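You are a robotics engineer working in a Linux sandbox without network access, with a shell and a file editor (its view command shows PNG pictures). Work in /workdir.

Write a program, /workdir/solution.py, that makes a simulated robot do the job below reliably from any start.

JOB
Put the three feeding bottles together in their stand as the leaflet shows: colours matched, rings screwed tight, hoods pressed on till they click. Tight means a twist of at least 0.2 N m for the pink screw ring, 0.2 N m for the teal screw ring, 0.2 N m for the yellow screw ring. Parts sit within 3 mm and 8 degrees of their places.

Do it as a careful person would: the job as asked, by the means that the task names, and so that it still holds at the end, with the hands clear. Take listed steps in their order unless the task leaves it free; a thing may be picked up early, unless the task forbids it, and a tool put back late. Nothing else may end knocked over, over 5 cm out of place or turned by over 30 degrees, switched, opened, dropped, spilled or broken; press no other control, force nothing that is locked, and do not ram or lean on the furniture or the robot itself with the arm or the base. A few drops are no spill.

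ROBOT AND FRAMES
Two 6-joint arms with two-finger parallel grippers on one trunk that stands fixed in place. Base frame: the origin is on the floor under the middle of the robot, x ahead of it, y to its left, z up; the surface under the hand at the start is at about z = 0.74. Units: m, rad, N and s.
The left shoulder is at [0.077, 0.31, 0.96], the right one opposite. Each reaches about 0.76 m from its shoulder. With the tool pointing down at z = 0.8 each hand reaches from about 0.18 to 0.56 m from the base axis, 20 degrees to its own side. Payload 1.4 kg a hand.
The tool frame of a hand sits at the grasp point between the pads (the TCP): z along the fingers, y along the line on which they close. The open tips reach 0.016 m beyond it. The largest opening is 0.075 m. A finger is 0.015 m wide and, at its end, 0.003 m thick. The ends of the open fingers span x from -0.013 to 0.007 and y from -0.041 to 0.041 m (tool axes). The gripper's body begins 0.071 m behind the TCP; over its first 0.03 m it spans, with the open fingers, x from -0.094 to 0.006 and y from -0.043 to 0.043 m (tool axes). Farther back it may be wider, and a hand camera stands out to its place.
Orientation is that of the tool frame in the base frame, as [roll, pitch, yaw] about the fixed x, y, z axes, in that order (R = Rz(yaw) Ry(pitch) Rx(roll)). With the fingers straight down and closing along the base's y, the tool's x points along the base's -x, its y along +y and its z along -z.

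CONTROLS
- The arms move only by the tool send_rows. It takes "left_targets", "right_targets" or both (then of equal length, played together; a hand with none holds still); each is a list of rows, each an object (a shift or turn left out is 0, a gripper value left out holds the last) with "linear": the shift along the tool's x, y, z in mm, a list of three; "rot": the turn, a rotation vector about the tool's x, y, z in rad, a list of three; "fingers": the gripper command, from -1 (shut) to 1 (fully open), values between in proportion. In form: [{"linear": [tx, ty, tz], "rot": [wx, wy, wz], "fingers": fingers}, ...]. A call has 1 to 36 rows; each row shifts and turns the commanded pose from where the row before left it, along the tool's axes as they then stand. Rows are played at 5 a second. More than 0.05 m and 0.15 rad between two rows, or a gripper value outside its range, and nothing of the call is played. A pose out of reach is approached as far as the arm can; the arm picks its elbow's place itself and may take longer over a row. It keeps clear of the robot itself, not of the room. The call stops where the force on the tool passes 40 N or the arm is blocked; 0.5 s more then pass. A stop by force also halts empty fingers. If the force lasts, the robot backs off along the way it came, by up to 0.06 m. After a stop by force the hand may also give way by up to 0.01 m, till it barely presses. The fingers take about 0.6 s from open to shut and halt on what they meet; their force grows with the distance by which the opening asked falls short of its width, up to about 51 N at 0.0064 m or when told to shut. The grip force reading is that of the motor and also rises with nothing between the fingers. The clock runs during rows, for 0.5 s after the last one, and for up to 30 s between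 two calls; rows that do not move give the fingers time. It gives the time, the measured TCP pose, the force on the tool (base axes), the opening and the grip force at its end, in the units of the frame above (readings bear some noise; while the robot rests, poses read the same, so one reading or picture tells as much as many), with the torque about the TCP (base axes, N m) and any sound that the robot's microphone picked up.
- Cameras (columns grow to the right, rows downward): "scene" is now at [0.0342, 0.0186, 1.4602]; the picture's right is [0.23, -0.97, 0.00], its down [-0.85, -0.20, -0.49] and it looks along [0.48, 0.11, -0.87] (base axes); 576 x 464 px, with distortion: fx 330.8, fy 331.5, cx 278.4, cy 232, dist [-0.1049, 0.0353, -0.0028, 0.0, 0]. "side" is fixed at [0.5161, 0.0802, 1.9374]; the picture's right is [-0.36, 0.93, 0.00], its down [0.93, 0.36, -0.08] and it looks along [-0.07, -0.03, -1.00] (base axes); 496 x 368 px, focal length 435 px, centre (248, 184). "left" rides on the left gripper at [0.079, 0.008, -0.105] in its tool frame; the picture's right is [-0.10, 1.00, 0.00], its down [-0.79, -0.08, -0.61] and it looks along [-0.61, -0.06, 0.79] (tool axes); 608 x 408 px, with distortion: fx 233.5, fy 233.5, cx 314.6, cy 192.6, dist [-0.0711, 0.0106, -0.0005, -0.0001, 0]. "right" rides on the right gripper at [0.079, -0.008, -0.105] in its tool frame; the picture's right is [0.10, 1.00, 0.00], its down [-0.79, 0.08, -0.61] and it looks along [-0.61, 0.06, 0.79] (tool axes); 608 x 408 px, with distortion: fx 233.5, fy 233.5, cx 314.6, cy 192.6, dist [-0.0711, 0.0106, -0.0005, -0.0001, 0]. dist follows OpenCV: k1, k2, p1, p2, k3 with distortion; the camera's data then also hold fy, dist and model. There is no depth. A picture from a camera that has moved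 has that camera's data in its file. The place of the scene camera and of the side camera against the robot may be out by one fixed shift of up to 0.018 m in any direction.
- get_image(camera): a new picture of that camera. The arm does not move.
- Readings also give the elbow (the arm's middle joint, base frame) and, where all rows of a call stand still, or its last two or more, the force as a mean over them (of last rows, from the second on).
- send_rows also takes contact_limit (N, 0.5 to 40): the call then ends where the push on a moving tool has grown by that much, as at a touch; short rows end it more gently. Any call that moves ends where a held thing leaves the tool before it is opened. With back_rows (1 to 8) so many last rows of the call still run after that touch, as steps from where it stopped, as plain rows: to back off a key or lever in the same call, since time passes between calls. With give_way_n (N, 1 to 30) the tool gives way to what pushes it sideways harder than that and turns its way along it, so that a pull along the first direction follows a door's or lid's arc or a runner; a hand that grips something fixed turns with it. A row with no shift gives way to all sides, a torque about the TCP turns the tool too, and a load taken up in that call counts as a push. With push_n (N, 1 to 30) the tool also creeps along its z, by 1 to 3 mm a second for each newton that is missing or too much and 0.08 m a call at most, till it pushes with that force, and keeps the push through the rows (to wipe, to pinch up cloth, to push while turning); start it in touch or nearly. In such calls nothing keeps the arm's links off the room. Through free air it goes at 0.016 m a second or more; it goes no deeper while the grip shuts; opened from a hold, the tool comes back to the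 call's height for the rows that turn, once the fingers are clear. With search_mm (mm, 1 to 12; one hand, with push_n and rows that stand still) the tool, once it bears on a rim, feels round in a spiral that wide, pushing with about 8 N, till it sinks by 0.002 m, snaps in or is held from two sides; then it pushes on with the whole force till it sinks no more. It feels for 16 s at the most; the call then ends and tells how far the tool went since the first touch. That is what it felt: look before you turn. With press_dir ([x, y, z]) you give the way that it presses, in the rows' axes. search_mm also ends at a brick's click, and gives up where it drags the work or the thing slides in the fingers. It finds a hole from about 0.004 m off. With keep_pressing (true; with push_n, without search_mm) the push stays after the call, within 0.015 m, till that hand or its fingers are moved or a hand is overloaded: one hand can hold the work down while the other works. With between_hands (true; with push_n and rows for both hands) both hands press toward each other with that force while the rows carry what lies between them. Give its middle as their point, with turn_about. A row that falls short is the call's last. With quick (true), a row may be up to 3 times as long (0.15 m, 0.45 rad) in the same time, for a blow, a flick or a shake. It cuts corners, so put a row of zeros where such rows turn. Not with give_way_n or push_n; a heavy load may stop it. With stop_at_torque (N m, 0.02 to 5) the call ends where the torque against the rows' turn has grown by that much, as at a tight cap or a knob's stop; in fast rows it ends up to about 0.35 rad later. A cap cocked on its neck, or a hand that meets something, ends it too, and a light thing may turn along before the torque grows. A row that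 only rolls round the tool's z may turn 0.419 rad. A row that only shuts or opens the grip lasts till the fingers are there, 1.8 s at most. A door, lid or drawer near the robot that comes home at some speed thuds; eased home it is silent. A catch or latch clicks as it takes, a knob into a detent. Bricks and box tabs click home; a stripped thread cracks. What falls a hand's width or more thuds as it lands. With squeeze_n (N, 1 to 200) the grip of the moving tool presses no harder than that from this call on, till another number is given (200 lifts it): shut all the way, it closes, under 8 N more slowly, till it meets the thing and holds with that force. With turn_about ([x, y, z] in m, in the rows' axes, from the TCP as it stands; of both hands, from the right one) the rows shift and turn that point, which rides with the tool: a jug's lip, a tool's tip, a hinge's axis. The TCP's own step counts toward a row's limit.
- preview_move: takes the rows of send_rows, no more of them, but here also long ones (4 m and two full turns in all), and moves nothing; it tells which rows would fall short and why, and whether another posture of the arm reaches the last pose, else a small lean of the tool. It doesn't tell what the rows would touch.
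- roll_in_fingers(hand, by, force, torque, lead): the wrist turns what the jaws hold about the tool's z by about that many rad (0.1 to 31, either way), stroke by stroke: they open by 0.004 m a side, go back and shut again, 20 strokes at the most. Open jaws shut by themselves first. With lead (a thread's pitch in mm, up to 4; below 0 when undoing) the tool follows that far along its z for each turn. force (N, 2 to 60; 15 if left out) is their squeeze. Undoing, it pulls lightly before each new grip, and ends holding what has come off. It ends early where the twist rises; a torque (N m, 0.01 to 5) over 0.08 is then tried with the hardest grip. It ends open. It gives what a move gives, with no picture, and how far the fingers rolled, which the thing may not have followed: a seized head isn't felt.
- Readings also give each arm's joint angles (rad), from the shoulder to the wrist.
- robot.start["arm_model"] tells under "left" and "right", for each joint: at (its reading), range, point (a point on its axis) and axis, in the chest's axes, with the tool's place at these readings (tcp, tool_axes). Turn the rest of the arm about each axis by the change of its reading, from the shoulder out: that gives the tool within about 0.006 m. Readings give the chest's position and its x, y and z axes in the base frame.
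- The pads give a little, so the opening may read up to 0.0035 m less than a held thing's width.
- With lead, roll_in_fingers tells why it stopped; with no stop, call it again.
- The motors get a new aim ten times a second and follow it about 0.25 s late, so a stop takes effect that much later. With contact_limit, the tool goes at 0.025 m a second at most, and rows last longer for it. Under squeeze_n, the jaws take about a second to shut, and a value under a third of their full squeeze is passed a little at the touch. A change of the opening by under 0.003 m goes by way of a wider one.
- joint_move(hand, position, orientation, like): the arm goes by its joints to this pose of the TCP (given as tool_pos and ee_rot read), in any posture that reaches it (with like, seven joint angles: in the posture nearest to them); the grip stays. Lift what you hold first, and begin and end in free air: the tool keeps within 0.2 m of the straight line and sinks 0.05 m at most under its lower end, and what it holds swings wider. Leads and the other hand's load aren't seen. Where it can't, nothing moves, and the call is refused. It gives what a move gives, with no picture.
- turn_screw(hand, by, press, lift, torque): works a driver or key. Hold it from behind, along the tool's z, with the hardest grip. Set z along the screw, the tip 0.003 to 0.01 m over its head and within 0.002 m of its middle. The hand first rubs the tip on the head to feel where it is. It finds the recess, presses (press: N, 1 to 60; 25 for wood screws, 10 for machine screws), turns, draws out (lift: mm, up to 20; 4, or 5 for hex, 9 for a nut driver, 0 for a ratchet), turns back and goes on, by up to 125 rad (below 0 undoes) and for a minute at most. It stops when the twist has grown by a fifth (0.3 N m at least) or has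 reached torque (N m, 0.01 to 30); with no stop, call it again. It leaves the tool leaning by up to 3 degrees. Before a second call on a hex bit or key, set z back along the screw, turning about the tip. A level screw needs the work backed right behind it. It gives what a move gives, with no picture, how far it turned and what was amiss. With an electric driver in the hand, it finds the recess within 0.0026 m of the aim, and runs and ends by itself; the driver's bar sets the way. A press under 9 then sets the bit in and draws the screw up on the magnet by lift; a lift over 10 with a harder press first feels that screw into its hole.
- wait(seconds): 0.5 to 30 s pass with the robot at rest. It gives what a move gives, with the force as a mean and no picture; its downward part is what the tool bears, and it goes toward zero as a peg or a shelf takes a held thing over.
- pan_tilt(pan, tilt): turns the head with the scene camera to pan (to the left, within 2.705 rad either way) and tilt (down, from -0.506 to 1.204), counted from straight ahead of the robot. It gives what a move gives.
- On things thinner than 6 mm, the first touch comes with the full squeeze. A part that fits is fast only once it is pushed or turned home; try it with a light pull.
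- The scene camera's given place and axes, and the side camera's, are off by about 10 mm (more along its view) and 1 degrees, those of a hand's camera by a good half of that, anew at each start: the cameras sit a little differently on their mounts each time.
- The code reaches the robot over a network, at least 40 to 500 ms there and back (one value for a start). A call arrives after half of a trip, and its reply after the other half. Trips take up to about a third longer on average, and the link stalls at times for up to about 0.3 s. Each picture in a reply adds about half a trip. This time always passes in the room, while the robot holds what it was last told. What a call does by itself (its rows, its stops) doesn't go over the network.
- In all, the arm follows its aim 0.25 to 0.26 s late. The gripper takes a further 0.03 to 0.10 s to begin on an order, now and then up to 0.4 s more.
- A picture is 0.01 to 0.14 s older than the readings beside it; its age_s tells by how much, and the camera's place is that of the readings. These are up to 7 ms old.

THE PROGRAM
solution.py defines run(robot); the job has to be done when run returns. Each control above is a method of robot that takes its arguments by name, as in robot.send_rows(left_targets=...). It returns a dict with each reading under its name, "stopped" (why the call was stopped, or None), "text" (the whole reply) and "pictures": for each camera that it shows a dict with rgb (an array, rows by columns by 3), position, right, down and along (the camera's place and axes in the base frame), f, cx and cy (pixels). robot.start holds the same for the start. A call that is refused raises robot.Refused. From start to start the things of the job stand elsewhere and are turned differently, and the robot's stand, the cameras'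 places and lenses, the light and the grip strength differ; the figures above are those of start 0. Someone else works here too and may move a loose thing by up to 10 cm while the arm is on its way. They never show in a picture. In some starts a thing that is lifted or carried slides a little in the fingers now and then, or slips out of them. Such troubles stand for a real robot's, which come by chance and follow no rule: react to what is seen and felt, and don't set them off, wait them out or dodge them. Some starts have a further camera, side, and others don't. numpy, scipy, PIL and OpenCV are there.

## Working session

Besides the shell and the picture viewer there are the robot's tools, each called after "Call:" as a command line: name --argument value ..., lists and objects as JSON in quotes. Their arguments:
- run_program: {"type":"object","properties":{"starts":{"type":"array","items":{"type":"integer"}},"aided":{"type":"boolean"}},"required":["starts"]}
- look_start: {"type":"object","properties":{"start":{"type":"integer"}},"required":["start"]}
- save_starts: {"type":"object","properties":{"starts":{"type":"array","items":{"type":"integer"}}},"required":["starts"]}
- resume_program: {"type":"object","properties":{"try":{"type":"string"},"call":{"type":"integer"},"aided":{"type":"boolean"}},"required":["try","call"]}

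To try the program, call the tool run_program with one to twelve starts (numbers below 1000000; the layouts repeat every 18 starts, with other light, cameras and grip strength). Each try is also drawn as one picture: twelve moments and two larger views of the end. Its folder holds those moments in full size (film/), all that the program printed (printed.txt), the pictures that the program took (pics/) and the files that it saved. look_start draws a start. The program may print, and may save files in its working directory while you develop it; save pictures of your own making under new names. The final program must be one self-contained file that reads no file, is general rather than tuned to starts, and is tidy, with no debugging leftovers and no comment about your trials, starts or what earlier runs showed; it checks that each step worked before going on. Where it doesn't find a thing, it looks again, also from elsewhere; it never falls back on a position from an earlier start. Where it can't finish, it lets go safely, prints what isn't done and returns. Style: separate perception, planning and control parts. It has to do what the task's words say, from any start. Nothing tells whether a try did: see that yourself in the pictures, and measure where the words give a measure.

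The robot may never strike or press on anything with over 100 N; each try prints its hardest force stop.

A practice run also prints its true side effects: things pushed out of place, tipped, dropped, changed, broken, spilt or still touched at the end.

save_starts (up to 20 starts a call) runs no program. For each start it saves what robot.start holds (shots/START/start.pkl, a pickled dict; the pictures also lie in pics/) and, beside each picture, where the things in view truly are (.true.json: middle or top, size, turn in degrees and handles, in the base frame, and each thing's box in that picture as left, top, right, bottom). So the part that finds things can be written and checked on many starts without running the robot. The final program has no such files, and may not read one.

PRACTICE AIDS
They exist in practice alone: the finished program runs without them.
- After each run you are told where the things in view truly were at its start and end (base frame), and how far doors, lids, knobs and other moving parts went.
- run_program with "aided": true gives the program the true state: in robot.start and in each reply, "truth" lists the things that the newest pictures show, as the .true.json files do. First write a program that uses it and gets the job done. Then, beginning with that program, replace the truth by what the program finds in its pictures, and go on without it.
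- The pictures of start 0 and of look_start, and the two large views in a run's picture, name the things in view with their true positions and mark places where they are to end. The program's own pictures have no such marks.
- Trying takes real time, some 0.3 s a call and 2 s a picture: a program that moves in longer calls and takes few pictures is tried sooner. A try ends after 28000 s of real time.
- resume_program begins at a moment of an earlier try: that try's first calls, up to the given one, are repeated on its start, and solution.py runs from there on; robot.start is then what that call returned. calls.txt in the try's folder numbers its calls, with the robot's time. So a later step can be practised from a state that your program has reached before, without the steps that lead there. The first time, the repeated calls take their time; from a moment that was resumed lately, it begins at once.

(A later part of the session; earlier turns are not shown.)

```bash
cd /workdir && head -c 29000 src/b_see.py
```

```text
# ======================================================================================
# Perception: pictures
# ======================================================================================

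BORDER = 30


@lru_cache(None)
def undistortion(width, height, fx, fy, cx, cy, distortion):
    lens = np.array([[fx, 0, cx], [0, fy, cy], [0, 0, 1]])
    ideal = np.array([[fx, 0, cx + BORDER], [0, fx, cy + BORDER], [0, 0, 1]])
    u, v = cv2.initUndistortRectifyMap(lens, np.array(distortion, float), None, ideal,
                                       (width + 2 * BORDER, height + 2 * BORDER), cv2.CV_32FC1)
    return u, v, (u >= 0) & (u <= width - 1) & (v >= 0) & (v <= height - 1)


def sample(image, pixels, order=cv2.INTER_LINEAR):
    return cv2.remap(image, pixels.astype(np.float32), None, order)


def pick_pixels(image, pixels):
    index = np.clip(np.round(pixels).astype(int), 0, np.array(image.shape[1::-1]) - 1)
    return image[index[..., 1], index[..., 0]]


def grow(mask, pixels):
    return cv2.dilate(mask.view(np.uint8), np.ones((2 * pixels + 1,) * 2, np.uint8)).view(bool)


def unblurred(strength, low, high):
    """Membership by the strength of a colour, without the fringe that bleeds out of a strong patch."""
    peak = cv2.dilate(strength, np.ones((7, 7), np.uint8))
    return ramp(strength, low, high) * ramp(strength / np.maximum(peak, low), 0.3, 0.55)


class Picture:
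    """An undistorted picture with a map from 0 to 1 for each colour class."""

    def __init__(self, data, camera):
        self.camera = camera
        self.focal = data["f"]
        self.centre = np.array([data["cx"], data["cy"]]) + BORDER
        rgb = np.asarray(data["rgb"], np.uint8)
        u, v, self.valid = undistortion(rgb.shape[1], rgb.shape[0], data["f"], data.get("fy", data["f"]),
                                        data["cx"], data["cy"], tuple(data.get("dist", [0] * 5)))
        self.rgb = cv2.remap(rgb, u, v, cv2.INTER_CUBIC, borderMode=cv2.BORDER_REPLICATE)
        self.size = np.array(self.valid.shape[::-1])
        smooth = cv2.GaussianBlur(self.rgb.astype(np.float32), (0, 0), 0.7)
        self.lab = cv2.cvtColor(smooth / 255, cv2.COLOR_RGB2Lab) * np.float32([0.7, 1, 1])
        self.classes = self._classify(*cv2.split(cv2.log(smooth + 6)))

    def _classify(self, red, green, blue):
        """Colours are judged against the wood of the table, which takes out cast and exposure."""
        a, b = red - green, green - blue
        spots = np.stack(np.meshgrid(np.arange(0.3, 0.9, 0.015), np.arange(-0.4, 0.7, 0.015), [TABLE]), -1)
        pixels = self.project(spots.reshape(-1, 3))
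        found = np.stack([pick_pixels(channel, pixels) for channel in (a, b, green)], 1)
        wood = (pick_pixels(self.valid, pixels) & (abs(found[:, 0] - 0.19) < 0.13) & (found[:, 2] > 4.5)
                & (abs(found[:, 0] + found[:, 1] - 0.52) < 0.22))
        if self.camera.picture is not None:
            wood &= abs(found[:, 1] - self.camera.wood[1]) < 0.07
        if wood.sum() > 150:
            self.camera.wood = np.median(found[wood], 0).tolist()
        wood_a, wood_b, wood_light = self.camera.wood
        a, b, light = a - wood_a + 0.165, b - wood_b + 0.28, green - wood_light
        off_wood = b - 1.7 * a
        tone = a + b + 0.45 * light
        plain = ramp(abs(off_wood), 0.2, 0.1)
        cool = ramp(0.35 * a - b - 0.24 * light, -0.045, 0.0)
        return {
            "pink": unblurred(-off_wood, 0.1, 0.25),
            "teal": unblurred(off_wood, 0.1, 0.22) * ramp(a, 0.03, -0.05) * (1 - cool),
            "yellow": unblurred(off_wood - 0.3 * np.maximum(a - 0.2, 0), 0.04, 0.14) * ramp(a, -0.01, 0.04),
            "blue": ramp(a + 0.3 * b + 0.13 * light, 0.0, -0.08) * ramp(off_wood, 0.02, 0.08) * cool,
            "white": plain * ramp(tone, 0.0, 0.08) * ramp(tone, 0.33, 0.23) * ramp(light, -0.65, -0.35),
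            "grey": plain * ramp(tone, 0.16, 0.02),
            "dark": (ramp(green - float(np.median(green[:260:8, ::8])), -0.17, -0.43)
                     * ramp(cv2.dilate(cv2.blur(green, (5, 5)), np.ones((31, 31), np.uint8)) - green, 0.1, 0.25)),
            "wood": plain * ramp(tone, 0.31, 0.38) * ramp(a + b, 0.75, 0.65) * ramp(light, -0.6, -0.45),
        }

    def project(self, points):
        return self.to_pixels(carry(inv(self.camera.pose), points))

    def to_pixels(self, seen):
        return self.centre + self.focal * seen[..., :2] / np.maximum(seen[..., 2:], 0.005)

    def on_level(self, pixel, height):
        """Where the ray through a pixel comes down to a height; None if it does not."""
        eye = self.camera.pose
        ray = eye[:3, :3] @ np.r_[(pixel - self.centre) / self.focal, 1]
        return eye[:3, 3] + ray * (height - eye[2, 3]) / ray[2] if ray[2] < -0.15 * norm(ray) else None


Patch = namedtuple("Patch", "depth colour sharp pixels points")


def sketch(picture, shape, colour, seen_pose):
    """The convex patches that a shape covers in a picture, for a pose given from the camera."""
    seen = carry(seen_pose, shape.points)
    pixels, depths = picture.to_pixels(seen).astype(np.float32), norm(seen)
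    means = np.add.reduceat(seen, shape.starts[:-1]) / np.diff(shape.starts)[:, None]
    patches = []
    for piece, start, end, depth in zip(shape.pieces, shape.starts, shape.starts[1:], norm(means)):
        ahead = start + np.flatnonzero(seen[start:end, 2] > 0.015)
        if len(ahead) > 2:
            hull = ahead[cv2.convexHull(pixels[ahead], returnPoints=False)[:, 0]]
            patches.append(Patch(float(depths.max() if piece.flat else depth), piece.colour or colour, piece.sharp,
                                 pixels[hull], shape.points[hull]))
    return patches


class Window:
    """A rectangle of a picture in which patches are painted from far to near."""

    def __init__(self, picture, patches, margin):
        pixels = np.concatenate([patch.pixels for patch in patches])
        self.low = np.clip(pixels.min(0).astype(int), 0, picture.size - 1) - margin
        self.high = np.clip(pixels.max(0).astype(int), 0, picture.size - 1) + margin + 2

    def cut(self, image):
        out = np.zeros((self.high - self.low)[::-1], image.dtype)
        (left, top), (right, bottom) = np.maximum(self.low, 0), np.minimum(self.high, image.shape[::-1])
        out[top - self.low[1]:bottom - self.low[1], left - self.low[0]:right - self.low[0]] = image[top:bottom, left:right]
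        return out

    def depth(self, patches):
        out = np.full((self.high - self.low)[::-1], np.inf, np.float32)
        for patch in sorted(patches, key=lambda patch: -patch.depth):
            cv2.fillConvexPoly(out, ((patch.pixels - self.low) * 16).astype(np.int32), patch.depth, shift=4)
        return out

    def mask(self, patches):
        return np.isfinite(self.depth(patches))


# ======================================================================================
# Perception: one Kalman filter over a tree of uncertain poses
# ======================================================================================

class Filter:
    def __init__(self):
        self.nodes = []
        self.covariance = np.zeros((0, 0))

    def add(self, node, size):
        self.nodes.append(node)
        self.covariance = np.pad(self.covariance, (0, size))
        return slice(len(self.covariance) - size, len(self.covariance))

    def update(self, jacobian, information, pull):
        """Take in a measurement of jacobian @ error, given in information form."""
        cross = self.covariance @ jacobian.T
        gain = cross @ inv(np.eye(len(pull)) + information @ jacobian @ cross)
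        covariance = self.covariance - gain @ information @ cross.T
        self.covariance = (covariance + covariance.T) / 2
        correction = gain @ pull
        for node in self.nodes:
            node.nudge(correction[node.slot])


class Node:
    """A pose relative to a parent; its error is a small move in its own axes."""

    def __init__(self, belief, size=6):
        self.belief = belief
        self.slot = belief.add(self, size)
        self.parent = None
        self.local = np.eye(4)

    @property
    def pose(self):
        return self.local if self.parent is None else self.parent.pose @ self.local

    @property
    def position(self):
        return self.pose[:3, 3]

    def place(self, parent, local, *spreads):
        """Start afresh at a pose."""
        self.parent, self.local = parent, local
        self.belief.covariance[self.slot] = self.belief.covariance[:, self.slot] = 0
        self.loosen(self.spread(*spreads))

    def spread(self, mm, degrees, pivot=None):
        """A covariance from spreads along and about the parent's axes; turns are about the origin or a pivot."""
        axes = adjoint(inv(self.local) @ shift(self.local[:3, 3] if pivot is None else pivot))
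        return axes @ np.diag(np.r_[np.ones(3) * mm * MM, np.ones(3) * degrees * DEG] ** 2) @ axes.T

    def loosen(self, covariance):
        self.belief.covariance[self.slot, self.slot] += covariance

    def change_axes(self, change):
        """Move the pose by a known change in its own axes."""
        carried, covariance = adjoint(inv(change)), self.belief.covariance
        covariance[self.slot] = carried @ covariance[self.slot]
        covariance[:, self.slot] = covariance[:, self.slot] @ carried.T
        self.local = self.local @ change

    def nudge(self, delta):
        self.local = self.local @ small_move(delta)

    def own_motion(self):
        return adjoint(self.pose)

    def motion(self):
        """How the errors of the whole filter move this pose in the base frame."""
        out = np.zeros((6, len(self.belief.covariance))) if self.parent is None else self.parent.motion()
        out[:, self.slot] = self.own_motion()
        return out


class Camera(Node):
    def __init__(self, belief):
        super().__init__(belief)
        self.wood = (0.165, 0.28, 5.1)
        self.picture = None


class Tool(Node):
    """Where a hand truly is: the joint readings plus offsets, sag and an error that drifts with posture."""

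    OFFSET_SPREAD = np.array([12, 12, 15, 30, 35, 25]) * 1e-3
    DRIFT_SPREAD = np.array([1.5, 1.5, 2, 3, 3, 3]) * 1e-3
    SAG = np.array([0, 0.8, 0, 8.5, 13, 0]) * 1e-3
    BACKLASH = np.array([2.8, 0.9, 0.3, 0.3, 1.1, 0.8]) * 1e-3

    def __init__(self, belief, hand):
        super().__init__(belief, 12)
        self.parent = Node(belief)
        self.parent.place(None, shift(ARM_BASE[hand]) @ spin(Y, -DEG), 4, (0.4, 0.5, 0))
        self.loosen(np.diag(np.r_[self.OFFSET_SPREAD, self.DRIFT_SPREAD] ** 2))
        self.offset, self.drift, self.reading, self.bend, self.side = np.zeros((5, 6))

    @property
    def joints(self):
        return self.reading + self.bend + self.offset + self.drift

    def follow(self, reading):
        """Take a new joint reading; the drifting error fades with the way gone."""
        step = reading - self.reading
        kept = np.exp(-norm(step) / 1.5)
        drift = slice(self.slot.start + 6, self.slot.stop)
        self.belief.covariance[drift] *= kept
        self.belief.covariance[:, drift] *= kept
        self.belief.covariance[drift, drift] += (1 - kept**2) * np.diag(self.DRIFT_SPREAD**2)
        self.side = np.clip(self.side + step / 0.004, -1, 1)
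        self.reading, self.drift = reading, self.drift * kept
        self.bend = self.SAG * gravity_torques(reading) - self.BACKLASH * self.side
        self.nudge(np.zeros(12))

    def reading_for(self, joints, side=0):
        plain = joints - self.offset - self.drift
        return plain - self.SAG * gravity_torques(plain) + self.BACKLASH * side

    def solve(self, tools):
        return solve_joints(inv(self.parent.pose) @ tools)

    def frames(self, joints):
        return self.parent.pose @ link_frames(joints)

    def nudge(self, delta):
        self.offset, self.drift = self.offset + delta[:6], self.drift + delta[6:]
        self.local = link_frames(self.joints)[-1]

    def own_motion(self):
        origins, axes = joint_lines(self.frames(self.joints))
        return np.tile(np.c_[np.cross(origins, axes), axes].T, 2)


class Thing(Node):
    def __init__(self, belief, kind, colour):
        super().__init__(belief)
        self.kind, self.colour, self.shape = kind, colour, SHAPES.get(kind)
        self.known = self.may_have_fallen = False
        self.misses = self.times_seen = 0
        self.sightings = []

    def __str__(self):
        return f"{self.colour} {self.kind}"

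    def spread(self, *spreads):
        """A round part's turn about its own axis cannot be seen and is left alone."""
        free = np.r_[np.ones(5), self.kind == "collar" or self.kind not in STEPS]
        return super().spread(*spreads) * np.outer(free, free)

    def place(self, parent, local, *spreads):
        super().place(parent, local, *spreads)
        self.known, self.misses, self.sightings = True, 0, []

    @property
    def lost(self):
        return self.misses > 0 or self.times_seen < 2

    @property
    def leeway(self):
        """How far from its last place the thing may turn up."""
        return np.inf if self.misses > 3 or self.times_seen < 2 else max(0.13 * self.lost, 2 * self.shape.radius)

    def lose(self):
        """The thing has fallen, and may be anywhere."""
        self.place(None, self.pose, 0, 0)
        self.known, self.may_have_fallen, self.times_seen = False, True, 0

    def rides_on(self, other):
        return self.parent is other or isinstance(self.parent, Thing) and self.parent.rides_on(other)


# ======================================================================================
# Perception: fitting one thing to one picture
# ======================================================================================

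def best_shift(picture, own, others, reach, spread=np.inf):
    """Slide patches over the colour classes: the best shift, the pixels explained, and their share."""
    window = Window(picture, own, reach + 3)
    own_depth, other_depth = window.depth(own), window.depth(others)
    inside = np.isfinite(own_depth)
    open_view = window.cut(picture.valid) & (other_depth > np.median([patch.depth for patch in own]))
    core = (slice(reach, -reach),) * 2
    score = 0
    for colour in sorted({patch.colour for patch in own}):
        taken = grow(window.mask([patch for patch in others if patch.colour == colour]), 1)
        evidence = (2 * window.cut(picture.classes[colour]) - 1) * (open_view & ~taken)
        template = inside & (window.depth([patch for patch in own if patch.colour == colour]) == own_depth)
        score = score + cv2.matchTemplate(evidence, template[core].astype(np.float32), cv2.TM_CCORR)
        if colour == own[0].colour:
            band = grow(inside, 3) & ~grow(inside, 1)
            score -= cv2.matchTemplate(np.maximum(evidence, 0), band[core].astype(np.float32), cv2.TM_CCORR)
    area = max(inside[core].sum(), 1)
    steps = np.arange(-reach, reach + 1)
    row, column = np.unravel_index(np.argmax(score - 0.01 * area * (steps**2 + steps[:, None] ** 2) / spread**2),
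                                   score.shape)
    return np.array([steps[column], steps[row]], float), score[row, column], score[row, column] / area


class Fit:
    """The small move of a thing that lays its outline on the colour edges of a picture."""

    EDGE_NOISE = 1.2
    MODEL_ERROR = np.r_[[0.25 * MM] * 3, [0.1 * DEG] * 3]
    ROUGHNESS = {"tube tray": 6, "post tray": 6}
    # clear plastic mirrors its surroundings near its outline and loses its colour there
    FRINGE = {"bottle": 8 * MM, "hood": 3 * MM}

    def __init__(self, picture, thing, others, prior, roam=False):
        self.picture, self.thing, self.others = picture, thing, others
        self.prior = prior + 1e-12 * np.eye(6)
        self.start = inv(picture.camera.pose) @ thing.pose
        self.delta, self.pull, self.information = np.zeros(6), np.zeros(6), np.zeros((6, 6))
        self.support = self.surprise = self.fill = 0.0
        self.fringe = int(self.FRINGE.get(thing.kind, 0) * picture.focal / norm(self.start[:3, 3]))
        # away from the table a teat looks like the walls and the paper behind it, so any edge has to do
        self.any_edge = thing.kind == "teat" and thing.position[2] > TABLE + 0.03
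        self.in_view = self._share_in_view()
        if self.in_view > (0.3 if thing.kind in STEPS else 0.1):
            self._refine(self._roam() if roam else self._slide())

    @property
    def good(self):
        faint = self.thing.colour == "yellow" and self.thing.kind in ("bottle", "hood")
        support, fill = (0.66, 0.2) if self.any_edge else (0.38, 0.35) if faint else (0.55, 0.45)
        return self.support > support and self.fill > fill and self.surprise < 25

    def beats(self, rival):
        return self.good and (rival is None or not rival.good or self.support > rival.support + 0.12)

    def _sketch(self):
        return sketch(self.picture, self.thing.shape, self.thing.colour, self.start @ small_move(self.delta))

    def _share_in_view(self):
        points = self.thing.shape.points
        seen = carry(self.start, points[:: 1 + len(points) // 150])
        pixels = self.picture.to_pixels(seen)
        shown = pick_pixels(self.picture.valid, pixels) & (seen[:, 2] > 0.02)
        shown &= ((pixels > 0) & (pixels < self.picture.size)).all(1)
        own = self._sketch() if shown.any() else []
        if not own:
            return 0.0
        window = Window(self.picture, own, 2)
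        return np.mean(shown & (pick_pixels(window.depth(self.others), pixels - window.low) > norm(seen)))

    def _pixel_jacobian(self, points, directions):
        """How a small move of the thing carries its points along directions in the picture."""
        pose = self.start @ small_move(self.delta)
        seen = carry(pose, points)
        push = np.c_[directions, -(directions * seen[:, :2]).sum(1) / seen[:, 2]] * self.picture.focal / seen[:, 2:]
        return np.c_[push @ self.start[:3, :3], np.cross(points, push @ pose[:3, :3])]

    def _slide(self):
        """Take out the bulk of the error by a shift in the picture; gives the covariance that is left."""
        own = self._sketch()
        points, pixels = (np.concatenate(part) for part in zip(*[(patch.points, patch.pixels) for patch in own]))
        shown = ((pixels > 0) & (pixels < self.picture.size)).all(1)
        if not shown.any():
            return self.prior
        jacobian = self._pixel_jacobian(np.tile(points[shown].mean(0), (2, 1)), np.eye(2))
        scatter = jacobian @ self.prior @ jacobian.T
        spread = np.sqrt(scatter.diagonal().max())
        if spread < 1.5:
            return self.prior
        moved = best_shift(self.picture, own, self.others, int(min(3 * spread, 50)), spread)[0]
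        gain = self.prior @ jacobian.T @ inv(scatter + 2 * np.eye(2))
        self.delta = gain @ moved
        return self.prior - gain @ jacobian @ self.prior

    def _roam(self):
        """Try many poses at once and narrow in on those whose outline runs along edges; gives the covariance left."""
        picture, covariance, random = self.picture, self.prior, np.random.default_rng(0)
        shown = picture.valid.astype(np.float32)
        for patch in self.others:
            if patch.depth < norm(self.start[:3, 3]) or patch.colour == "dark":
                cv2.fillConvexPoly(shown, patch.pixels.astype(np.int32), 0)
        for width in (7, 5, 4, 3, 2, 2):
            for colour, *outline in self._outline():
                points, _, normals = (values[:: 1 + len(values) // 100] for values in outline)
                deltas = random.multivariate_normal(self.delta, covariance, 1000)
                moved = points @ Rotation.from_rotvec(-deltas[:, 3:]).as_matrix() + deltas[:, None, :3]
                pixels = picture.to_pixels(carry(self.start, moved))
                inside, outside = pixels - width * normals, pixels + width * normals
                contrast = ramp(norm(sample(picture.lab, inside) - sample(picture.lab, outside)), 2, 10)
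                member = picture.classes[colour]
                ending = sample(member, inside - self.fringe * normals) - sample(member, outside) * (not self.any_edge)
                scores = ((contrast + ending - 1) * sample(shown, outside)).mean(1)
                best = deltas[np.argsort(0.005 * (deltas @ inv(self.prior) * deltas).sum(1) - scores)[:50]]
                self.delta, covariance = best.mean(0), 1.5 * np.cov(best.T)
        return covariance

    def _outline(self):
        """Points of the visible outline for each colour: on the thing, in the picture, and outward normals."""
        own = self._sketch()
        if not own:
            return
        window = Window(self.picture, own, 4)
        pose = self.start @ small_move(self.delta)
        farthest = max(patch.depth for patch in own)
        cover = window.depth(self.others + [patch._replace(depth=0) for patch in own
                                            if not patch.sharp and patch.depth < farthest])
        cover = cv2.erode(np.where(window.cut(self.picture.valid), cover, 0), np.ones((5, 5), np.uint8))
        for colour in sorted({patch.colour for patch in own if patch.sharp}):
            patches = [patch for patch in own if patch.sharp and patch.colour == colour]
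            depth = window.depth(patches)
            clear = np.isfinite(depth) & (depth <= cover)
            if colour == self.thing.colour and clear.any():
                self.fill = window.cut(self.picture.classes[colour])[clear].mean()
            first = np.concatenate([patch.points for patch in patches])
            second = np.concatenate([part for patch in patches for part in (patch.points[1:], patch.points[:1])])
            ends = np.r_[0, np.cumsum(norm(second - first))]
            spacing = max(2.5 * norm(pose[:3, 3]) / self.picture.focal, self.thing.shape.radius / 60)
            along = np.interp(np.arange(0, ends[-1] - 1e-9, spacing), ends, np.arange(len(ends)))
            edge = along.astype(int)
            points = first[edge] + (along - edge)[:, None] * (second - first)[edge]
            seen = carry(pose, points)
            pixels = self.picture.to_pixels(seen)
            tangents = (self.picture.to_pixels(carry(pose, second)) - self.picture.to_pixels(carry(pose, first)))[edge]
            normals = tangents[:, ::-1] * (1, -1) / (norm(tangents)[:, None] + 1e-9)
            keep = np.isinf(pick_pixels(depth, pixels + 1.8 * normals - window.low))
            keep &= pick_pixels(cover, pixels - window.low) > norm(seen)
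            alike = np.less(*(window.depth([patch for patch in self.others if (patch.colour == colour) == same])
                              for same in (True, False)))
            keep &= ~pick_pixels(alike, pixels + 3 * normals - window.low)
            if keep.any():
                yield colour, points[keep], pixels[keep], normals[keep]

    def _edges(self, colour, pixels, normals, spreads):
        """Offsets along the normals to the edges at which a colour class ends; NaN where there is none."""
        reach = np.ceil(min(2.5 * spreads.max(), 14)) + 3
        steps = np.arange(-reach - self.fringe, reach + 0.1, 0.5)
        lines = pixels[:, None] + steps[:, None] * normals[:, None]
        slope = norm(np.gradient(sample(self.picture.lab, lines, cv2.INTER_CUBIC), axis=1))
        member = sample(self.picture.classes[colour], lines)
        within = np.maximum(ndimage.maximum_filter1d(member, 5),
                            0.8 * ndimage.maximum_filter1d(member, 5 + 2 * self.fringe, origin=self.fringe))
        ending = within[:, :-6] - ndimage.minimum_filter1d(member, 7)[:, 6:]
        before, here, after, steps = slope[:, 2:-4], slope[:, 3:-3], slope[:, 4:-2], steps[3:-3]
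        ending = np.maximum(ending, 0.7 * self.any_edge * ramp(here, 0.3, 0.9))
        score = np.sqrt(here) * ending * ((here >= before) & (here > after) & (ending > 0.3))
        score *= np.exp(-0.25 * (steps / spreads[:, None]) ** 2)
        best = np.arange(len(pixels)), score.argmax(1)
        fine = 0.25 * (before - after)[best] / np.minimum((before - 2 * here + after)[best], -1e-6)
        return np.where(score[best] > 0.05, steps[best[1]] + fine, np.nan)

    def _refine(self, covariance):
        """Robust Gauss-Newton steps; a seventh unknown takes up blur that swells the whole outline."""
        stiffness = np.pad(inv(self.prior), (0, 1))
        stiffness[6, 6] = 1 / 0.3**2
        for _ in range(6):
            rows, offsets, widest = [], [], 0.0
            for colour, points, pixels, normals in self._outline():
                jacobian = self._pixel_jacobian(points, normals)
                spreads = np.sqrt(((jacobian @ covariance) * jacobian).sum(1) + 1)
                rows.append(np.c_[jacobian, np.ones(len(points))])
                offsets.append(self._edges(colour, pixels, normals, spreads))
                widest = max(widest, np.median(spreads))
            found = np.isfinite(np.concatenate(offsets + [[]]))
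            if found.sum() < 10:
                self.support, self.in_view = 0.0, self.in_view * (len(found) > 15)
                return
            rows, state = np.concatenate(rows)[found], np.r_[self.delta, 0]
            targets = np.concatenate(offsets)[found] + rows @ state
            for scale in (2 * widest, widest, widest / 2, 0.6):
                weights = 1 / (1 + ((targets - rows @ state) / scale) ** 2) / self.EDGE_NOISE**2
                system, pull = rows.T @ (rows * weights[:, None]), rows.T @ (weights * targets)
                state = np.linalg.solve(system + stiffness, pull)
            moved = abs(rows[:, :6] @ (state[:6] - self.delta)).max()
            self.delta, covariance = state[:6], covariance / 5
            self.support = (abs(targets - rows @ state) < 1.0).sum() / len(found)
            if moved < 0.7:
                break
        share = system[:6, 6] / (system[6, 6] + stiffness[6, 6])
        information, pull = system[:6, :6] - np.outer(share, system[6, :6]), pull[:6] - share * pull[6]
        misjudged_range = 0.015 * np.r_[inv(self.start)[:3, 3], 0, 0, 0] * (self.thing.kind not in ("stand", "gripper"))
        model_error = np.diag(self.MODEL_ERROR * self.ROUGHNESS.get(self.thing.kind, 1)) ** 2
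        soften = inv(np.eye(6) + information @ (model_error + np.outer(misjudged_range, misjudged_range)))
        self.information, self.pull = soften @ information, soften @ pull
        likely = np.linalg.solve(self.information + stiffness[:6, :6], self.pull)
        self.surprise = likely @ stiffness[:6, :6] @ likely


# ======================================================================================
# Perception: the world
# ======================================================================================

def stated_pose(data):
    """The pose of a camera as its picture states it."""
    pose = shift(data["position"])
    pose[:3, :3] = Rotation.from_matrix(np.c_[data["right"], data["down"], data["along"]]).as_matrix()
    return pose


def read_tool(readings, hand):
    """The pose of a tool as its motors read it, from the arm's base."""
    pose = shift(np.array(readings[hand + "_tool_pos"]) - ARM_BASE[hand])
    pose[:3, :3] = Rotation.from_euler("xyz", readings[hand + "_ee_rot"]).as_matrix()
    return pose


Guess = namedtuple("Guess", "gain kind pose rest")
Sighting = namedtuple("Sighting", "picture others pose")


class World:
    """All that is believed about the table, the things on it and the robot's true poses."""

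    def __init__(self):
        self.belief = Filter()
        self.tools = {hand: Tool(self.belief, hand) for hand in HANDS}
        self.grippers = {hand: Thing(self.belief, "gripper", "dark") for hand in HANDS}
        for hand in HANDS:
            self.grippers[hand].place(self.tools[hand], np.eye(4), 0, 0)
        self.cameras = {}
        self.table = None
        self.leaflet = Thing(self.belief, "leaflet", "white")
        self.stand = Thing(self.belief, "stand", "white")
        self.trays = [Thing(self.belief, kind, "grey") for kind in ("tube tray", "post tray")]
        self.parts = [Thing(self.belief, kind, {"straw": "blue", "teat": "white"}.get(kind, colour))
                      for kind in STEPS for colour in COLOURS]
        self.things = [self.leaflet, self.stand] + self.trays + self.parts

    def part(self, kind, colour):
        return next(part for part in self.parts if (part.kind, part.colour) == (kind, colour))

    def well(self, colour):
        """The pose of a bottle that stands in the well of a colour."""
        return self.stand.pose @ shift(np.r_[np.array(WELLS[colour]) * MM, BOTTLE_IN_WELL])

    def parts_at(self, pose):
        """The parts that have been put into the well below a pose."""
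        return [part for part in self.parts if part.rides_on(self.stand) and norm((part.position - pose[:3, 3])[:2]) < 0.03]

    def covered(self, thing):
      
```

```bash
cd /workdir && tail -c +29001 src/b_see.py
```

```text
  cover = {"straw": "teat", "teat": "hood", "ring": "hood"}.get(thing.kind)
        return thing.rides_on(self.stand) and any(part.kind == cover for part in self.parts_at(thing.pose))

    def follow(self, readings):
        for hand in HANDS:
            joints = solve_joints(read_tool(readings, hand))
            if np.isfinite(joints).all():
                self.tools[hand].follow(joints)
            self.grippers[hand].shape = gripper_shape(round(readings[hand + "_finger_gap"] / MM * 2) / 2)

    def develop(self, name, data):
        """Make a picture of what a camera gave; its first one tells how the camera is mounted."""
        if name not in self.cameras:
            self.cameras[name] = Camera(self.belief)
            if name in HANDS:
                tool = self.tools[name]
                read = shift(ARM_BASE[name]) @ link_frames(tool.reading)[-1]
                self.cameras[name].place(tool, inv(read) @ stated_pose(data), 5, 0.7)
            else:
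                self.cameras[name].place(None, stated_pose(data), 14, 1.2)
        self.cameras[name].picture = Picture(data, self.cameras[name])
        return self.cameras[name].picture

    def backdrop(self, picture, leave_out, near=None):
        """Patches of the known things; with near, only of those in about the same line of sight."""
        to_camera, patches = inv(picture.camera.pose), []
        for other in self.things + list(self.grippers.values()):
            if other.known and other not in leave_out:
                seen = to_camera @ other.pose
                if near is not None:
                    a, b = seen[:3, 3], (to_camera @ near.pose)[:3, 3]
                    if norm(a / norm(a) - b / norm(b)) > other.shape.radius / norm(a) + near.shape.radius / norm(b) + 0.1:
                        continue
                patches += sketch(picture, other.shape, other.colour, seen)
        return patches

    def fit(self, picture, thing, slack=0.0):
        """Fit a thing, with more doubt about its pose if slack is given; also gives how the filter's errors move it."""
        jacobian = adjoint(inv(thing.pose)) @ (thing.motion() - picture.camera.motion())
        prior = jacobian @ self.belief.covariance @ jacobian.T + slack
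        roam = np.any(slack) and thing.parent is not None
        return Fit(picture, thing, self.backdrop(picture, [thing], thing), prior, roam), jacobian

    def measure(self, picture, thing, slack=0.0, rival=None):
        """Fit a thing and take the fit in if it is good and beats its rival; gives the better of the two."""
        fit, jacobian = self.fit(picture, thing, slack)
        if not fit.beats(rival):
            return rival or fit
        thing.loosen(slack)
        self.belief.update(jacobian, fit.information, fit.pull)
        thing.misses, thing.times_seen = 0, thing.times_seen + 1
        thing.sightings = thing.sightings[-3:] + [Sighting(picture, fit.others, inv(picture.camera.pose) @ thing.pose)]
        return fit

    def seen_askew(self, picture, part):
        """Whether a part is seen at its seat, and the pose in which it is seen if it lies askew there."""
        straight = self.measure(picture, part)
        askew = self.fit(picture, part, part.spread((5, 5, 6), (11, 11, 4)))[0]
        if not askew.beats(straight):
            return straight.good, None
        poses = np.array([part.pose, part.pose @ small_move(askew.delta)])
        apart = norm(np.subtract(*picture.project(carry(poses, part.shape.points)))) * norm(askew.start[:3, 3]) / picture.focal
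        return True, poses[1] if apart.mean() > 3 * MM else None

    def track(self, picture, leave_out=()):
        """Measure the known things, the largest in the picture first; gives those that were seen."""
        eye = picture.camera.position
        known = sorted((thing for thing in self.things
                        if thing.known and thing not in (self.leaflet, *leave_out) and not self.covered(thing)),
                       key=lambda thing: norm(thing.position - eye) / thing.shape.radius)
        for thing in known:
            if isinstance(thing.parent, Tool):
                thing.loosen(thing.spread((0.3, 0.1, 0.5), 0.5, np.zeros(3)))
        fits = {thing: self.measure(picture, thing) for thing in known}
        for thing in known:
            if (isinstance(thing.parent, Tool) or not fits[thing].good) and fits[thing].in_view > 0.3:
                fits[thing] = self.measure(picture, thing, self.slack(thing), fits[thing])
            if not fits[thing].good and fits[thing].in_view > 0.6:
                thing.misses += 1
        return {thing for thing in known if fits[thing].good}

    @staticmethod
    def slack(thing):
        """How a thing may have been nudged, or have slid in the fingers, since it was last seen."""
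        if isinstance(thing.parent, Tool):
            return thing.spread((4, 1, 5), (6, 12, 6), np.zeros(3))
        return thing.spread((4, 4, 0.3), (0, 0, 3)) * (thing.parent is None)

    def find_turn(self, picture, collar):
        """Measure a collar that may have turned any way round its bottle; tells whether it was seen."""
        others, seen = self.backdrop(picture, [collar], collar), inv(picture.camera.pose) @ collar.pose
        turns = spin(Z, np.arange(-90, 90, 6) * DEG)
        gains = [best_shift(picture, own, others, 2)[1] if (own := sketch(picture, collar.shape, collar.colour, seen @ turn))
                 else 0 for turn in turns]
        if max(gains) < 100:
            return False
        collar.change_axes(turns[np.argmax(gains)])
        return self.measure(picture, collar, collar.spread(0, (0, 0, 4))).good

    def find_table(self, picture):
        """The table top as the rectangle that holds the most wood: its pose and its half sizes."""
        xs, ys = np.arange(0.05, 1.3, 5 * MM), np.arange(-0.9, 1.2, 5 * MM)
        spots = np.stack(np.meshgrid(xs, ys, [TABLE], indexing="ij"), -1)[:, :, 0]
        covered = np.maximum(picture.classes["grey"], picture.classes["white"])
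        evidence = (np.maximum(picture.classes["wood"], 0.4 * covered) - 0.5) * picture.valid

        def best_run(values):
            total = np.cumsum(values - 1)
            end = np.argmax(total - np.minimum.accumulate(total))
            return slice(np.argmin(total[:end + 1]), end + 1)

        def rectangle(turn):
            pixels = picture.project(carry(turn, spots))
            wood = sample(evidence, pixels)
            across = best_run(wood[abs(xs - 0.65) < 0.3].sum(0))
            along = best_run(wood[:, across].sum(1))
            corners = np.c_[xs[along][[0, -1]], ys[across][[0, -1]], [TABLE] * 2]
            return wood[along, across].sum(), turn @ shift(corners.mean(0)), np.ptp(corners, axis=0)[:2] / 2

        self.table = max(map(rectangle, spin(Z, np.arange(-10, 10, 0.5) * DEG)), key=lambda tried: tried[0])[1:]

    def find_leaflet(self, picture):
        """The leaflet is where its lower outline parts white paper from wood."""
        def outline(inset):
            bottom = [(0, y, inset) for y in np.linspace(-200, 200, 16)]
            sides = [(0, side * (211 - inset), z) for side in (-1, 1) for z in np.linspace(10, 140, 8)]
            return carry(LEAFLET_LEAN, np.array(bottom + sides) * MM)

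        pose = self.table[0]
        for step, inset in ((15 * MM, 14), (1 * MM, 5)):
            offsets = np.array(list(product(np.arange(-20, 21) * step, np.arange(-20, 21) * step, [0])))
            poses = combine(pose, shift(offsets), spin(Z, np.arange(-4, 5) * inset / 4 * DEG))
            paper = pick_pixels(picture.classes["white"], picture.project(carry(poses, outline(inset))))
            wood = pick_pixels(picture.classes["wood"], picture.project(carry(poses, outline(-inset))))
            scores = (paper * wood).sum(1)
            pose = small_move(np.mean([delta_of(good) for good in poses[scores >= 0.97 * scores.max()]], 0))
        self.leaflet.place(None, pose, 0, 0)

    def inside_table(self, points):
        """How far points lie inside the edges of the table."""
        pose, half = self.table
        return (half - abs(carry(inv(pose), points)[..., :2])).min(-1)

    def ground(self, point):
        """The height of the surface on which a part at this point would rest."""
        for thing in [self.stand] + self.trays:
            top = thing.shape.pieces[0].points.max(0)
            if thing.known and (abs(carry(inv(thing.pose), point)[0, :2]) < top[:2]).all():
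                return TABLE + top[2]
        return TABLE

    def plausible(self, point):
        if self.inside_table(point)[0] < -0.01 or min(norm((point - base)[:2]) for base in ARM_BASE.values()) > 0.9:
            return False
        behind = carry(inv(self.leaflet.pose), point)[0]
        return behind[0] < -0.005 or abs(behind[1]) > 0.21 + 0.3 * behind[0]

    def over_table(self, picture):
        """The picture with every colour class blanked where it shows neither the table nor what is on it."""
        pose, half = self.table
        top = Shape([slab(*(2 * half / MM + 10), [0, 40], 1)])
        mask = np.zeros(picture.valid.shape, np.float32)
        for patch in sketch(picture, top, None, inv(picture.camera.pose) @ pose):
            cv2.fillConvexPoly(mask, patch.pixels.astype(np.int32), 1)
        blanked = copy(picture)
        blanked.classes = {colour: member * mask for colour, member in picture.classes.items()}
        return blanked

    def seeds(self, picture, colour, size, others):
        """Pixels in the middle of blobs of a colour that no known thing explains."""
        free = picture.classes[colour] * picture.valid
        for patch in others:
            if patch.colour == colour:
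                cv2.fillConvexPoly(free, np.round(patch.pixels).astype(np.int32), 0)
                cv2.polylines(free, [np.round(patch.pixels).astype(np.int32)], True, 0, 4)
        radius = size * picture.focal / (picture.camera.position[2] - TABLE + 0.1)
        step = max(1, int(radius / 3))
        dense = ndimage.gaussian_filter(cv2.blur(free, (step, step))[::step, ::step], radius / step / 2)
        peaks = np.argwhere((dense == ndimage.maximum_filter(dense, int(2 * radius / step) | 1)) & (dense > 0.12))
        peaks = peaks[np.argsort(-dense[tuple(peaks.T)])][:, ::-1] * step
        return list(peaks.astype(float))

    def guesses(self, picture, thing, seed, others):
        """The best pose near a seed pixel for each way in which the thing may rest."""
        to_camera, shape = inv(picture.camera.pose), thing.shape
        family = [(thing, np.eye(4))] + [(part, inv(thing.pose) @ part.pose) for part in self.parts if part.rides_on(thing)]
        for rest in RESTS.get(thing.kind, [UPRIGHT]) if thing.may_have_fallen else usual_rests(thing.kind):
            leaning = spin(X, rest[0] * DEG)
            lift = -carry(leaning, shape.points)[:, 2].min()

            def attempt(yaw, pixel, reach):
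                point = picture.on_level(pixel, TABLE + lift)
                if point is None or self.inside_table(point)[0] < -0.06:
                    return 0, 0, yaw, pixel, None
                if thing.kind in STEPS:
                    point = picture.on_level(pixel, self.ground(point) + lift)
                pose = shift(point) @ spin(Z, yaw) @ leaning
                own = [patch for member, offset in family
                       for patch in sketch(picture, member.shape, member.colour, to_camera @ pose @ offset)]
                if not own:
                    return 0, 0, yaw, pixel, None
                pixels = reach * shape.radius * picture.focal / norm(point - picture.camera.position)
                moved, gain, share = best_shift(picture, own, others, int(np.clip(pixels, 2, 60)))
                return gain, share, yaw, pixel + moved, pose

            if rest[0] % 180 or thing is self.stand:
                yaws = np.arange(0, 360, 18)
            else:
                yaws = np.arange(0, 180 if thing.kind == "collar" or thing in self.trays else 1, 15)
            rough = sorted((attempt(yaw * DEG, seed, 0.8) for yaw in yaws), key=lambda tried: -tried[0])
            best = max(rough[:1] + [attempt(yaw, pixel, 0.2) for _, share, yaw, pixel, _ in rough[:4] if share > 0.05],
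                       key=lambda tried: tried[0])
            for turn in (6, 3, 0):
                if best[1] > 0.05:
                    turns = {-turn, 0, turn} if len(yaws) > 1 else {0}
                    best = max((attempt(best[2] + t * DEG, best[3], 0.15) for t in turns), key=lambda tried: tried[0])
            if best[1] > 0.12 and self.plausible(best[4][:3, 3]):
                yield Guess(best[0], thing.kind, best[4], rest)

    def search(self, picture, wanted):
        """Look all over a picture for things; gives those found."""
        found = set()
        for colour in dict.fromkeys(thing.colour for thing in wanted):
            group = [thing for thing in wanted if thing.colour == colour]
            absent = [thing for thing in self.things if any(thing is other or thing.rides_on(other) for other in group)]
            others = self.backdrop(picture, absent)
            kinds = {thing.kind: thing for thing in sorted(group, key=lambda thing: thing.may_have_fallen)}
            size = min(thing.shape.radius for thing in group) * 0.7
            guesses = []
            for seed in self.seeds(picture, colour, size, others)[:25]:
                span = 5 * size * picture.focal / (picture.camera.position[2] - TABLE)
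                near = [patch for patch in others
                        if (patch.pixels.min(0) < seed + span).all() and (patch.pixels.max(0) > seed - span).all()]
                for thing in kinds.values():
                    guesses += self.guesses(picture, thing, seed, near)
            for guess in sorted(guesses, key=lambda guess: -guess.gain):
                away = {thing: norm(thing.position - guess.pose[:3, 3]) if thing.known else 0.11
                        for thing in group if thing.kind == guess.kind and thing not in found}
                free = [thing for thing in away if away[thing] < thing.leeway]
                if free and self.adopt(picture, min(free, key=away.get), guess, set(absent) - found):
                    found.add(min(free, key=away.get))
        return found

    def adopt(self, picture, thing, guess, absent):
        """Move a thing to a guessed pose if that explains more fresh pixels than before and its outline fits."""
        def explained(sighting, pose):
            own = sketch(sighting.picture, thing.shape, thing.colour, sighting.pose @ inv(thing.pose) @ pose)
            return np.array(best_shift(sighting.picture, own, sighting.others, 4)[1:] if own else (0, 0))

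        sightings = [Sighting(picture, self.backdrop(picture, absent), inv(picture.camera.pose) @ thing.pose)]
        close = norm(thing.position - guess.pose[:3, 3]) < 2 * thing.shape.radius
        if thing.misses < 2 and close:
            sightings += thing.sightings
        old, new = (sum(explained(sighting, pose)[0] for sighting in sightings) for pose in (thing.pose, guess.pose))
        if explained(sightings[0], guess.pose)[1] < 0.12 or thing.known and new < 1.05 * old + 10:
            return False
        before = dict(vars(thing)), self.belief.covariance.copy()
        _, tilt_spread, height_spread = guess.rest
        thing.times_seen *= close
        thing.place(None, guess.pose, (20, 20, height_spread), (tilt_spread, tilt_spread, 8))
        if self.measure(picture, thing).good:
            return True
        vars(thing).update(before[0])
        self.belief.covariance = before[1]
        return False

    @staticmethod
    def orient_tray(tray):
        """A tray's outline is the same when turned round; the edges of its fixtures tell which way it stands."""
        half_turn, votes = spin(Z, np.pi), 0
        for picture, _, pose in tray.sightings:
            edges = np.minimum(np.hypot(*np.gradient(picture.lab[..., 0])), 2) * picture.classes["grey"]
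            for sign, tried in ((1, pose), (-1, pose @ half_turn)):
                votes += sign * sum(pick_pixels(edges, patch.pixels).mean()
                                    for patch in sketch(picture, tray.shape, tray.colour, tried) if not patch.sharp)
        if votes < 0:
            tray.change_axes(half_turn)
            tray.sightings = [sighting._replace(pose=sighting.pose @ half_turn) for sighting in tray.sightings]

    def discover(self, picture, review=()):
        """Search a picture for whatever is lost, large things first, and for better poses of the things under review."""
        found, picture = set(), self.over_table(picture)
        for group in ([self.stand], self.trays, self.parts):
            wanted = [thing for thing in group if thing.parent is None and (thing.lost or thing in review)]
            found |= self.search(picture, wanted)
            if group is self.trays:
                for tray in self.trays:
                    self.orient_tray(tray)
        return found
```

```bash
cd /workdir && cat dbg.py | head -220; cat mv.py; cat sm.sh lg.sh; cat t35.py
```

```text
import time,pickle,os,glob,traceback,json,types
np.set_printoptions(suppress=True,linewidth=220,precision=1)
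CFG=json.load(open('/workdir/cfg.json'))
_L=open('log.txt','w');_S=dict(n=0,truth={},job=None,pic=0);os.makedirs('ov',exist_ok=True);os.makedirs('st',exist_ok=True);os.makedirs('tk',exist_ok=True)
def log(*a):
    j=_S['job'];_L.write('%d t%.0f c%.0f '%(_S['n'],j.link.readings['clock'] if j else 0,time.process_time())+' '.join(str(x) for x in a)+'\n');_L.flush()
def print(*a): log('PRINT',*a)
def tname(t):
    k=t['name'].split()[-1];c=t['name'].split()[0];return k,(c if c in COLOURS else None)
def tru(p):
    T=[t for t in _S['truth'] if tname(t)[0]==p.kind and tname(t)[1] in(None,p.colour)]
    if not T: return '-'
    t=min(T,key=lambda t:norm(p.position-t['centre']));return 'true %s y%d t%d'%((np.array(t['centre'])*1000).round().astype(int),t['yaw'],t['tilt'])
def desc(p): return '%s %s y%d t%d %s'%(p,p.position*1000,yaw_of(p.pose)/DEG,round(tilt_of(p.pose)/DEG),tru(p))
def hook(cls,name):
    def deco(f):
        o=getattr(cls,name);setattr(cls,name,lambda self,*a,**k:f(o,self,*a,**k))
    return deco
@hook(Link,'call')
def _(o,s,c,**k):
    _S['n']+=1;r=o(s,c,**k)
    if r.get('truth'):
        _S['truth']=r['truth'];_moved(r['truth'])
    for d in r['pictures'].values(): _S['data']=dict(d,rgb=cv2.imencode('.png',np.asarray(d['rgb'],np.uint8))[1])
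    ex={a:b for a,b in r.items() if a not in s.robot.start and 'allow' not in a and 'mean' not in a and 'so far' not in a and a!='taken' or a=='heard'}
    if ex: log('   !',ex)
    return r
_K={}
def _moved(T):
    j=_S['job'];held=[a.load for a in j.arms.values() if a.load] if j else []
    for t in T:
        L=_K.setdefault(t['name'],[]);c=np.array(t['centre']);v=lambda t:np.r_[t['centre'],t['tilt']*.0006];many=tname(t)[0] in('straw','teat')
        i=min(range(len(L)),key=lambda i:norm(v(L[i])-v(t))+9*any(u is not t and u['name']==t['name'] and norm(v(u)-v(L[i]))<.003 for u in T),default=None)
        h=any(p.kind==tname(t)[0] and norm(p.position-c)<.02 for p in held)
        if i is None or (many and len(L)<3 and norm(c-L[i]['centre'])>.04 and not h): L.append(t);continue
        if norm(v(L[i])-v(t))>.0035:
            if not h: log('  MOVED',t['name'],*['%s t%d'%((np.array(u['centre'])*1000).round().astype(int),u['tilt']) for u in(L[i],t)],*[f.name for f in traceback.extract_stack() if f.name not in('_','<lambda>','send','follow','_moved')][-3:])
            L[i]=t
def _ov(W,pic,seen):
    im=pic.rgb.copy();tc=inv(pic.camera.pose)
    for t in W.things:
        if not t.known: continue
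        P=[p for p in sketch(pic,t.shape,t.colour,tc@t.pose) if p.colour==t.colour];m=np.zeros(im.shape[:2],np.uint8)
        for p in P: cv2.fillConvexPoly(m,(p.pixels*16).astype(np.int32),1,shift=4)
        e=(m-cv2.erode(m,cv2.getStructuringElement(cv2.MORPH_CROSS,(3,3))))>0;e[::2,::2]=0;e[1::2,1::2]=0;im[e]=(0,0,255) if t in seen else (255,0,0)
    cv2.putText(im,str(_S['n']),(5,20),0,.6,(255,255,255),2);cv2.imwrite('ov/%d.jpg'%_S['n'],im[...,::-1],[1,92])
_F={}
@hook(World,'measure')
def _(o,s,pic,t,*a):
    f=o(s,pic,t,*a);_F[t]=f;return f
@hook(World,'track')
def _(o,s,pic,*a,**k):
    h=[n for n,c in s.cameras.items() if c is pic.camera][0]
    with open('tk/%d.pkl'%_S['n'],'wb') as f: _P(f).dump((s,h,_S['data'],_S['truth']))
    B={h:s.tools[h].position-s.stand.position for h in HANDS};_F.clear();seen=o(s,pic,*a,**k);_ov(s,pic,seen);h=[n for n,c in s.cameras.items() if c is pic.camera][0]
    log('  look',h,len(seen),'d',(s.tools[h].position-s.stand.position-B[h])*1000 if h in HANDS else '','bad',*['%s(%.1f %.2f %.1f %.0f)'%(str(t).replace(' ','_'),f.in_view,f.support,f.fill,f.surprise) for t,f in _F.items() if not f.good and (f.in_view>.6 or isinstance(t.parent,Tool))],*['HELD %s %s'%(t.local[:3,3]*1000,t.local[:3,2]*57.3) for t in s.parts if isinstance(t.parent,Tool)])
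    return seen
@hook(World,'discover')
def _(o,s,*a):
    f=o(s,*a)
    if f: log('  found',*([desc(t) for t in f] if len(f)<6 else [len(f)]))
    return f
@hook(Arm,'settle')
def _(o,s,pose,point=np.zeros(3),**k):
    n=_S['n'];o(s,pose,point,**k);log('  settle',_S['n']-n,(carry(s.tool.pose,point)-carry(pose,point))[0]*1000,'F',s.force,desc(s.load) if s.load else '')
@hook(Arm,'glide')
def _(o,s,*P,**k):
    o(s,*P,**k)
    if not k.get('learn',True) and s.load: log('  glide',(s.tool.position-P[-1][:3,3])*1000,'F',s.force,desc(s.load),'gap',s.gap)
@hook(Arm,'grip')
def _(o,s,q):
    p=s.tool.position;o(s,q);log('  grip',s.gap,(s.tool.position-p)*1000)
@hook(Arm,'push')
def _(o,s,P,F,x,**k):
    r=o(s,P,F,x,**k);log('  push',np.array(F[-1]),(s.tool.position-P[-1][:3,3])*1000,'F',s.force,'T',s.link.readings[s.hand+'_wrist_torque'],s.gap);return r
@hook(Job,'close_on')
def _(o,s,arm,p,k):
    T=p.pose@k.grasp;log(' pick',arm.hand,desc(p),'site',SITES[p.kind].index(k.site),'cost %.1f tilt %d incl %d'%(k.cost,180-tilt_of(T)/DEG,np.arcsin(T[2,1])/DEG),(arm.tool.solve(T)/DEG).round());o(s,arm,p,k)
@hook(Job,'put_on')
def _(o,s,arm,c,g):
    p=arm.load;log(' put',g[:3,3]*1000,'tilt %d'%(180-tilt_of(g@inv(p.local))/DEG),desc(s.bottles[c]) if p.kind!='bottle' else desc(s.world.stand));o(s,arm,c,g);log(' put done',desc(p))
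@hook(Job,'set_down')
def _(o,s,arm,g):
    p=arm.load;log(' relay',g[:3,3]*1000);o(s,arm,g);log(' relay done',desc(p))
@hook(Job,'grip_to_turn')
def _(o,s,*a):
    r=o(s,*a);log(' stroke',r[0].hand,'%d deg N %.0f tilt %d'%(r[2].angle/DEG,r[2].press,180-tilt_of(r[1])/DEG),tru(a[0]),tru(s.bottles[a[0].colour]));return r
@hook(Job,'twist')
def _(o,s,p,*a):
    r=o(s,p,*a);log(' twisted %.0f'%(r[0]/DEG),r[1:],'before %.0f'%(s.turned[p.colour]/DEG),tru(p),tru(s.bottles[p.colour]),tru(s.world.stand));return r
@hook(Job,'handle_turn')
def _(o,s,c,*a):
    r=o(s,c,*a);log(' handles %.1f'%(r/DEG),tru(s.world.part('collar',c)));return r
class _P(pickle.Pickler):
    def persistent_id(s,o):
        if o is _S['robot']: return ('robot',)
        if isinstance(o,type) and globals().get(o.__name__) is o: return ('class',o.__name__)
        if isinstance(o,Shape):
            for k,v in SHAPES.items():
                if v is o: return ('shape',k)
        if isinstance(o,Picture): return ('pic',o.focal,o.centre,o.size,np.packbits(o.valid))
        if isinstance(o,list) and o and isinstance(o[0],Sighting): return ('empty',)
class _U(pickle.Unpickler):
    def persistent_load(s,i):
        if i[0]=='pic':
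            p=Picture.__new__(Picture);p.focal,p.centre,p.size=i[1:4];p.valid=np.unpackbits(i[4])[:p.size.prod()].reshape(p.size[::-1]).astype(bool);return p
        return _S['robot'] if i[0]=='robot' else globals()[i[1]] if i[0]=='class' else SHAPES[i[1]] if i[0]=='shape' else []
@hook(Job,'next_task')
def _(o,s,*a):
    r=o(s,*a);log('TASK',desc(r[0]),'->',r[1]);return r
@hook(Job,'prepare')
def _(o,s,k,c):
    with open('st/%d.pkl'%_S['n'],'wb') as f: _P(f).dump(s)
    if k==CFG.get('until') or _S['n']>_S['n0']+CFG.get('calls',9999) or os.path.exists('/workdir/STOP'): raise SystemExit
    return o(s,k,c)
@hook(Job,'bring_forward')
def _(o,s,p):
    if not _S['n0']: o(s,p)
@hook(Job,'find')
def _(o,s,T):
    log('FIND',[str(t) for t in T if t.lost]);o(s,T)
@hook(World,'seen_askew')
def _(o,s,pic,p):
    r=o(s,pic,p);_ov(s,pic,[t for t in s.things if t is not p or r[0]]);log(' seat',r[0],'%.2f'%_F[p].support,'' if r[1] is None else 'ASKEW %s t%d'%(r[1][:3,3]*1000,tilt_of(r[1])/DEG),desc(p));return r
_M=open('moves.pkl','wb')
@hook(Arm,'send')
def _(o,s,C,*a,**k):
    b=s.tool.reading,s.command,s.leads.copy()
    try: return o(s,C,*a,**k)
    finally: pickle.dump((_S['n'],s.hand,[f.name for f in traceback.extract_stack() if f.name not in('_','<lambda>')][-5:],*b,np.array(C),s.tool.reading,s.force),_M);_M.flush()
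@hook(Job,'survey')
def _(o,s):
    if _S['n0']: return
    o(s);log('SURVEY missing',[str(t) for t in s.world.things if t.lost])
@hook(Job,'__init__')
def _(o,s,robot):
    _S.update(robot=robot,n0=0);o(s,robot);_S['job']=s;s.TRIES=CFG.get('tries',s.TRIES)
    if robot.start['clock']>1:
        for run_,n in CFG['resume']:
            j=_U(open(glob.glob('/workdir/runs/%s/st/%d.pkl'%(run_,n))[0],'rb')).load()
            if norm(np.array(j.link.readings['left_tool_pos'])-robot.start['left_tool_pos'])<.005 and os.getcwd().split('_')[-1]==run_.split('_')[-1]:
                vars(s).update(vars(j));s.TRIES=CFG.get('tries',8);_S['n']=_S['n0']=n;s.link.readings=robot.start;s.world.follow(robot.start);break
        else: log('NO RESUME');raise SystemExit
_run=run
def run(robot):
    try: _run(robot)
    except SystemExit: pass
    except Exception: log('CRASH',traceback.format_exc())
    log('END')
from tk import *
def moves(run):
    f=open(rdir(run)+'/moves.pkl','rb');L=[]
    while True:
        try: L.append(pickle.load(f))
        except EOFError: return L
I=lambda v:(np.asarray(v)*1000).round().astype(int)
if __name__=='__main__':
    import sys
    for n,h,st,r0,c0,leads,C,r1,F in moves(sys.argv[1]):
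        if int(sys.argv[2])<=n<=int(sys.argv[3]): print(n,h[0],[s for s in st if s in('settle','travel','glide','grip','open','push')][0],'q',(r1/DEG).round().astype(int),'mv',I(r1-r0).clip(-99,99),'lag',I(C[-1]-r1),*(['L',I(leads[0]),I(leads[1])] if len(sys.argv)>4 else []))
#!/bin/bash
# summary of a batch
for d in $(ls -d runs/$1_start* | sort -V); do echo "== ${d#runs/} $(tail -1 $d/log.txt | cut -c1-30)"; grep -E "${2:-PRINT|CRASH|Error|FIND|ASKEW}" $d/log.txt | sed -E 's/ t[0-9]+ c[0-9]+ +/ /; s/ +/ /g; s/\[ /[/g; s/PRINT //; s/The (\w+) of the (\w+) bottle/\2 \1/' | uniq | cut -c1-${3:-120} | head -${4:-14}; done
#!/bin/bash
# lg.sh 034_6 from to [width] [pattern]
awk -v a=$2 -v b=$3 '$1>=a && $1<=b' runs/${1/_/_start}/log.txt | grep -E "${5:-.}" | sed -E 's/ t[0-9]+ c[0-9]+ +/ /; s/ +/ /g; s/\[ /[/g' | cut -c1-${4:-170}
from mv import *
import sys
for run in sys.argv[1:]:
    for hand in HANDS:
        L=[(n,I(delta_of(inv(link_frames(r1)[-1])@link_frames(C[-1])[-1])),I(C[-1]-r1)) for n,h,st,r0,c0,leads,C,r1,F in moves(run) if h==hand and 'travel' in st]
        print(run,hand[0],*['%d:%d'%(n,abs(l).max()) for n,d,l in L[::max(1,len(L)//22)]])
```

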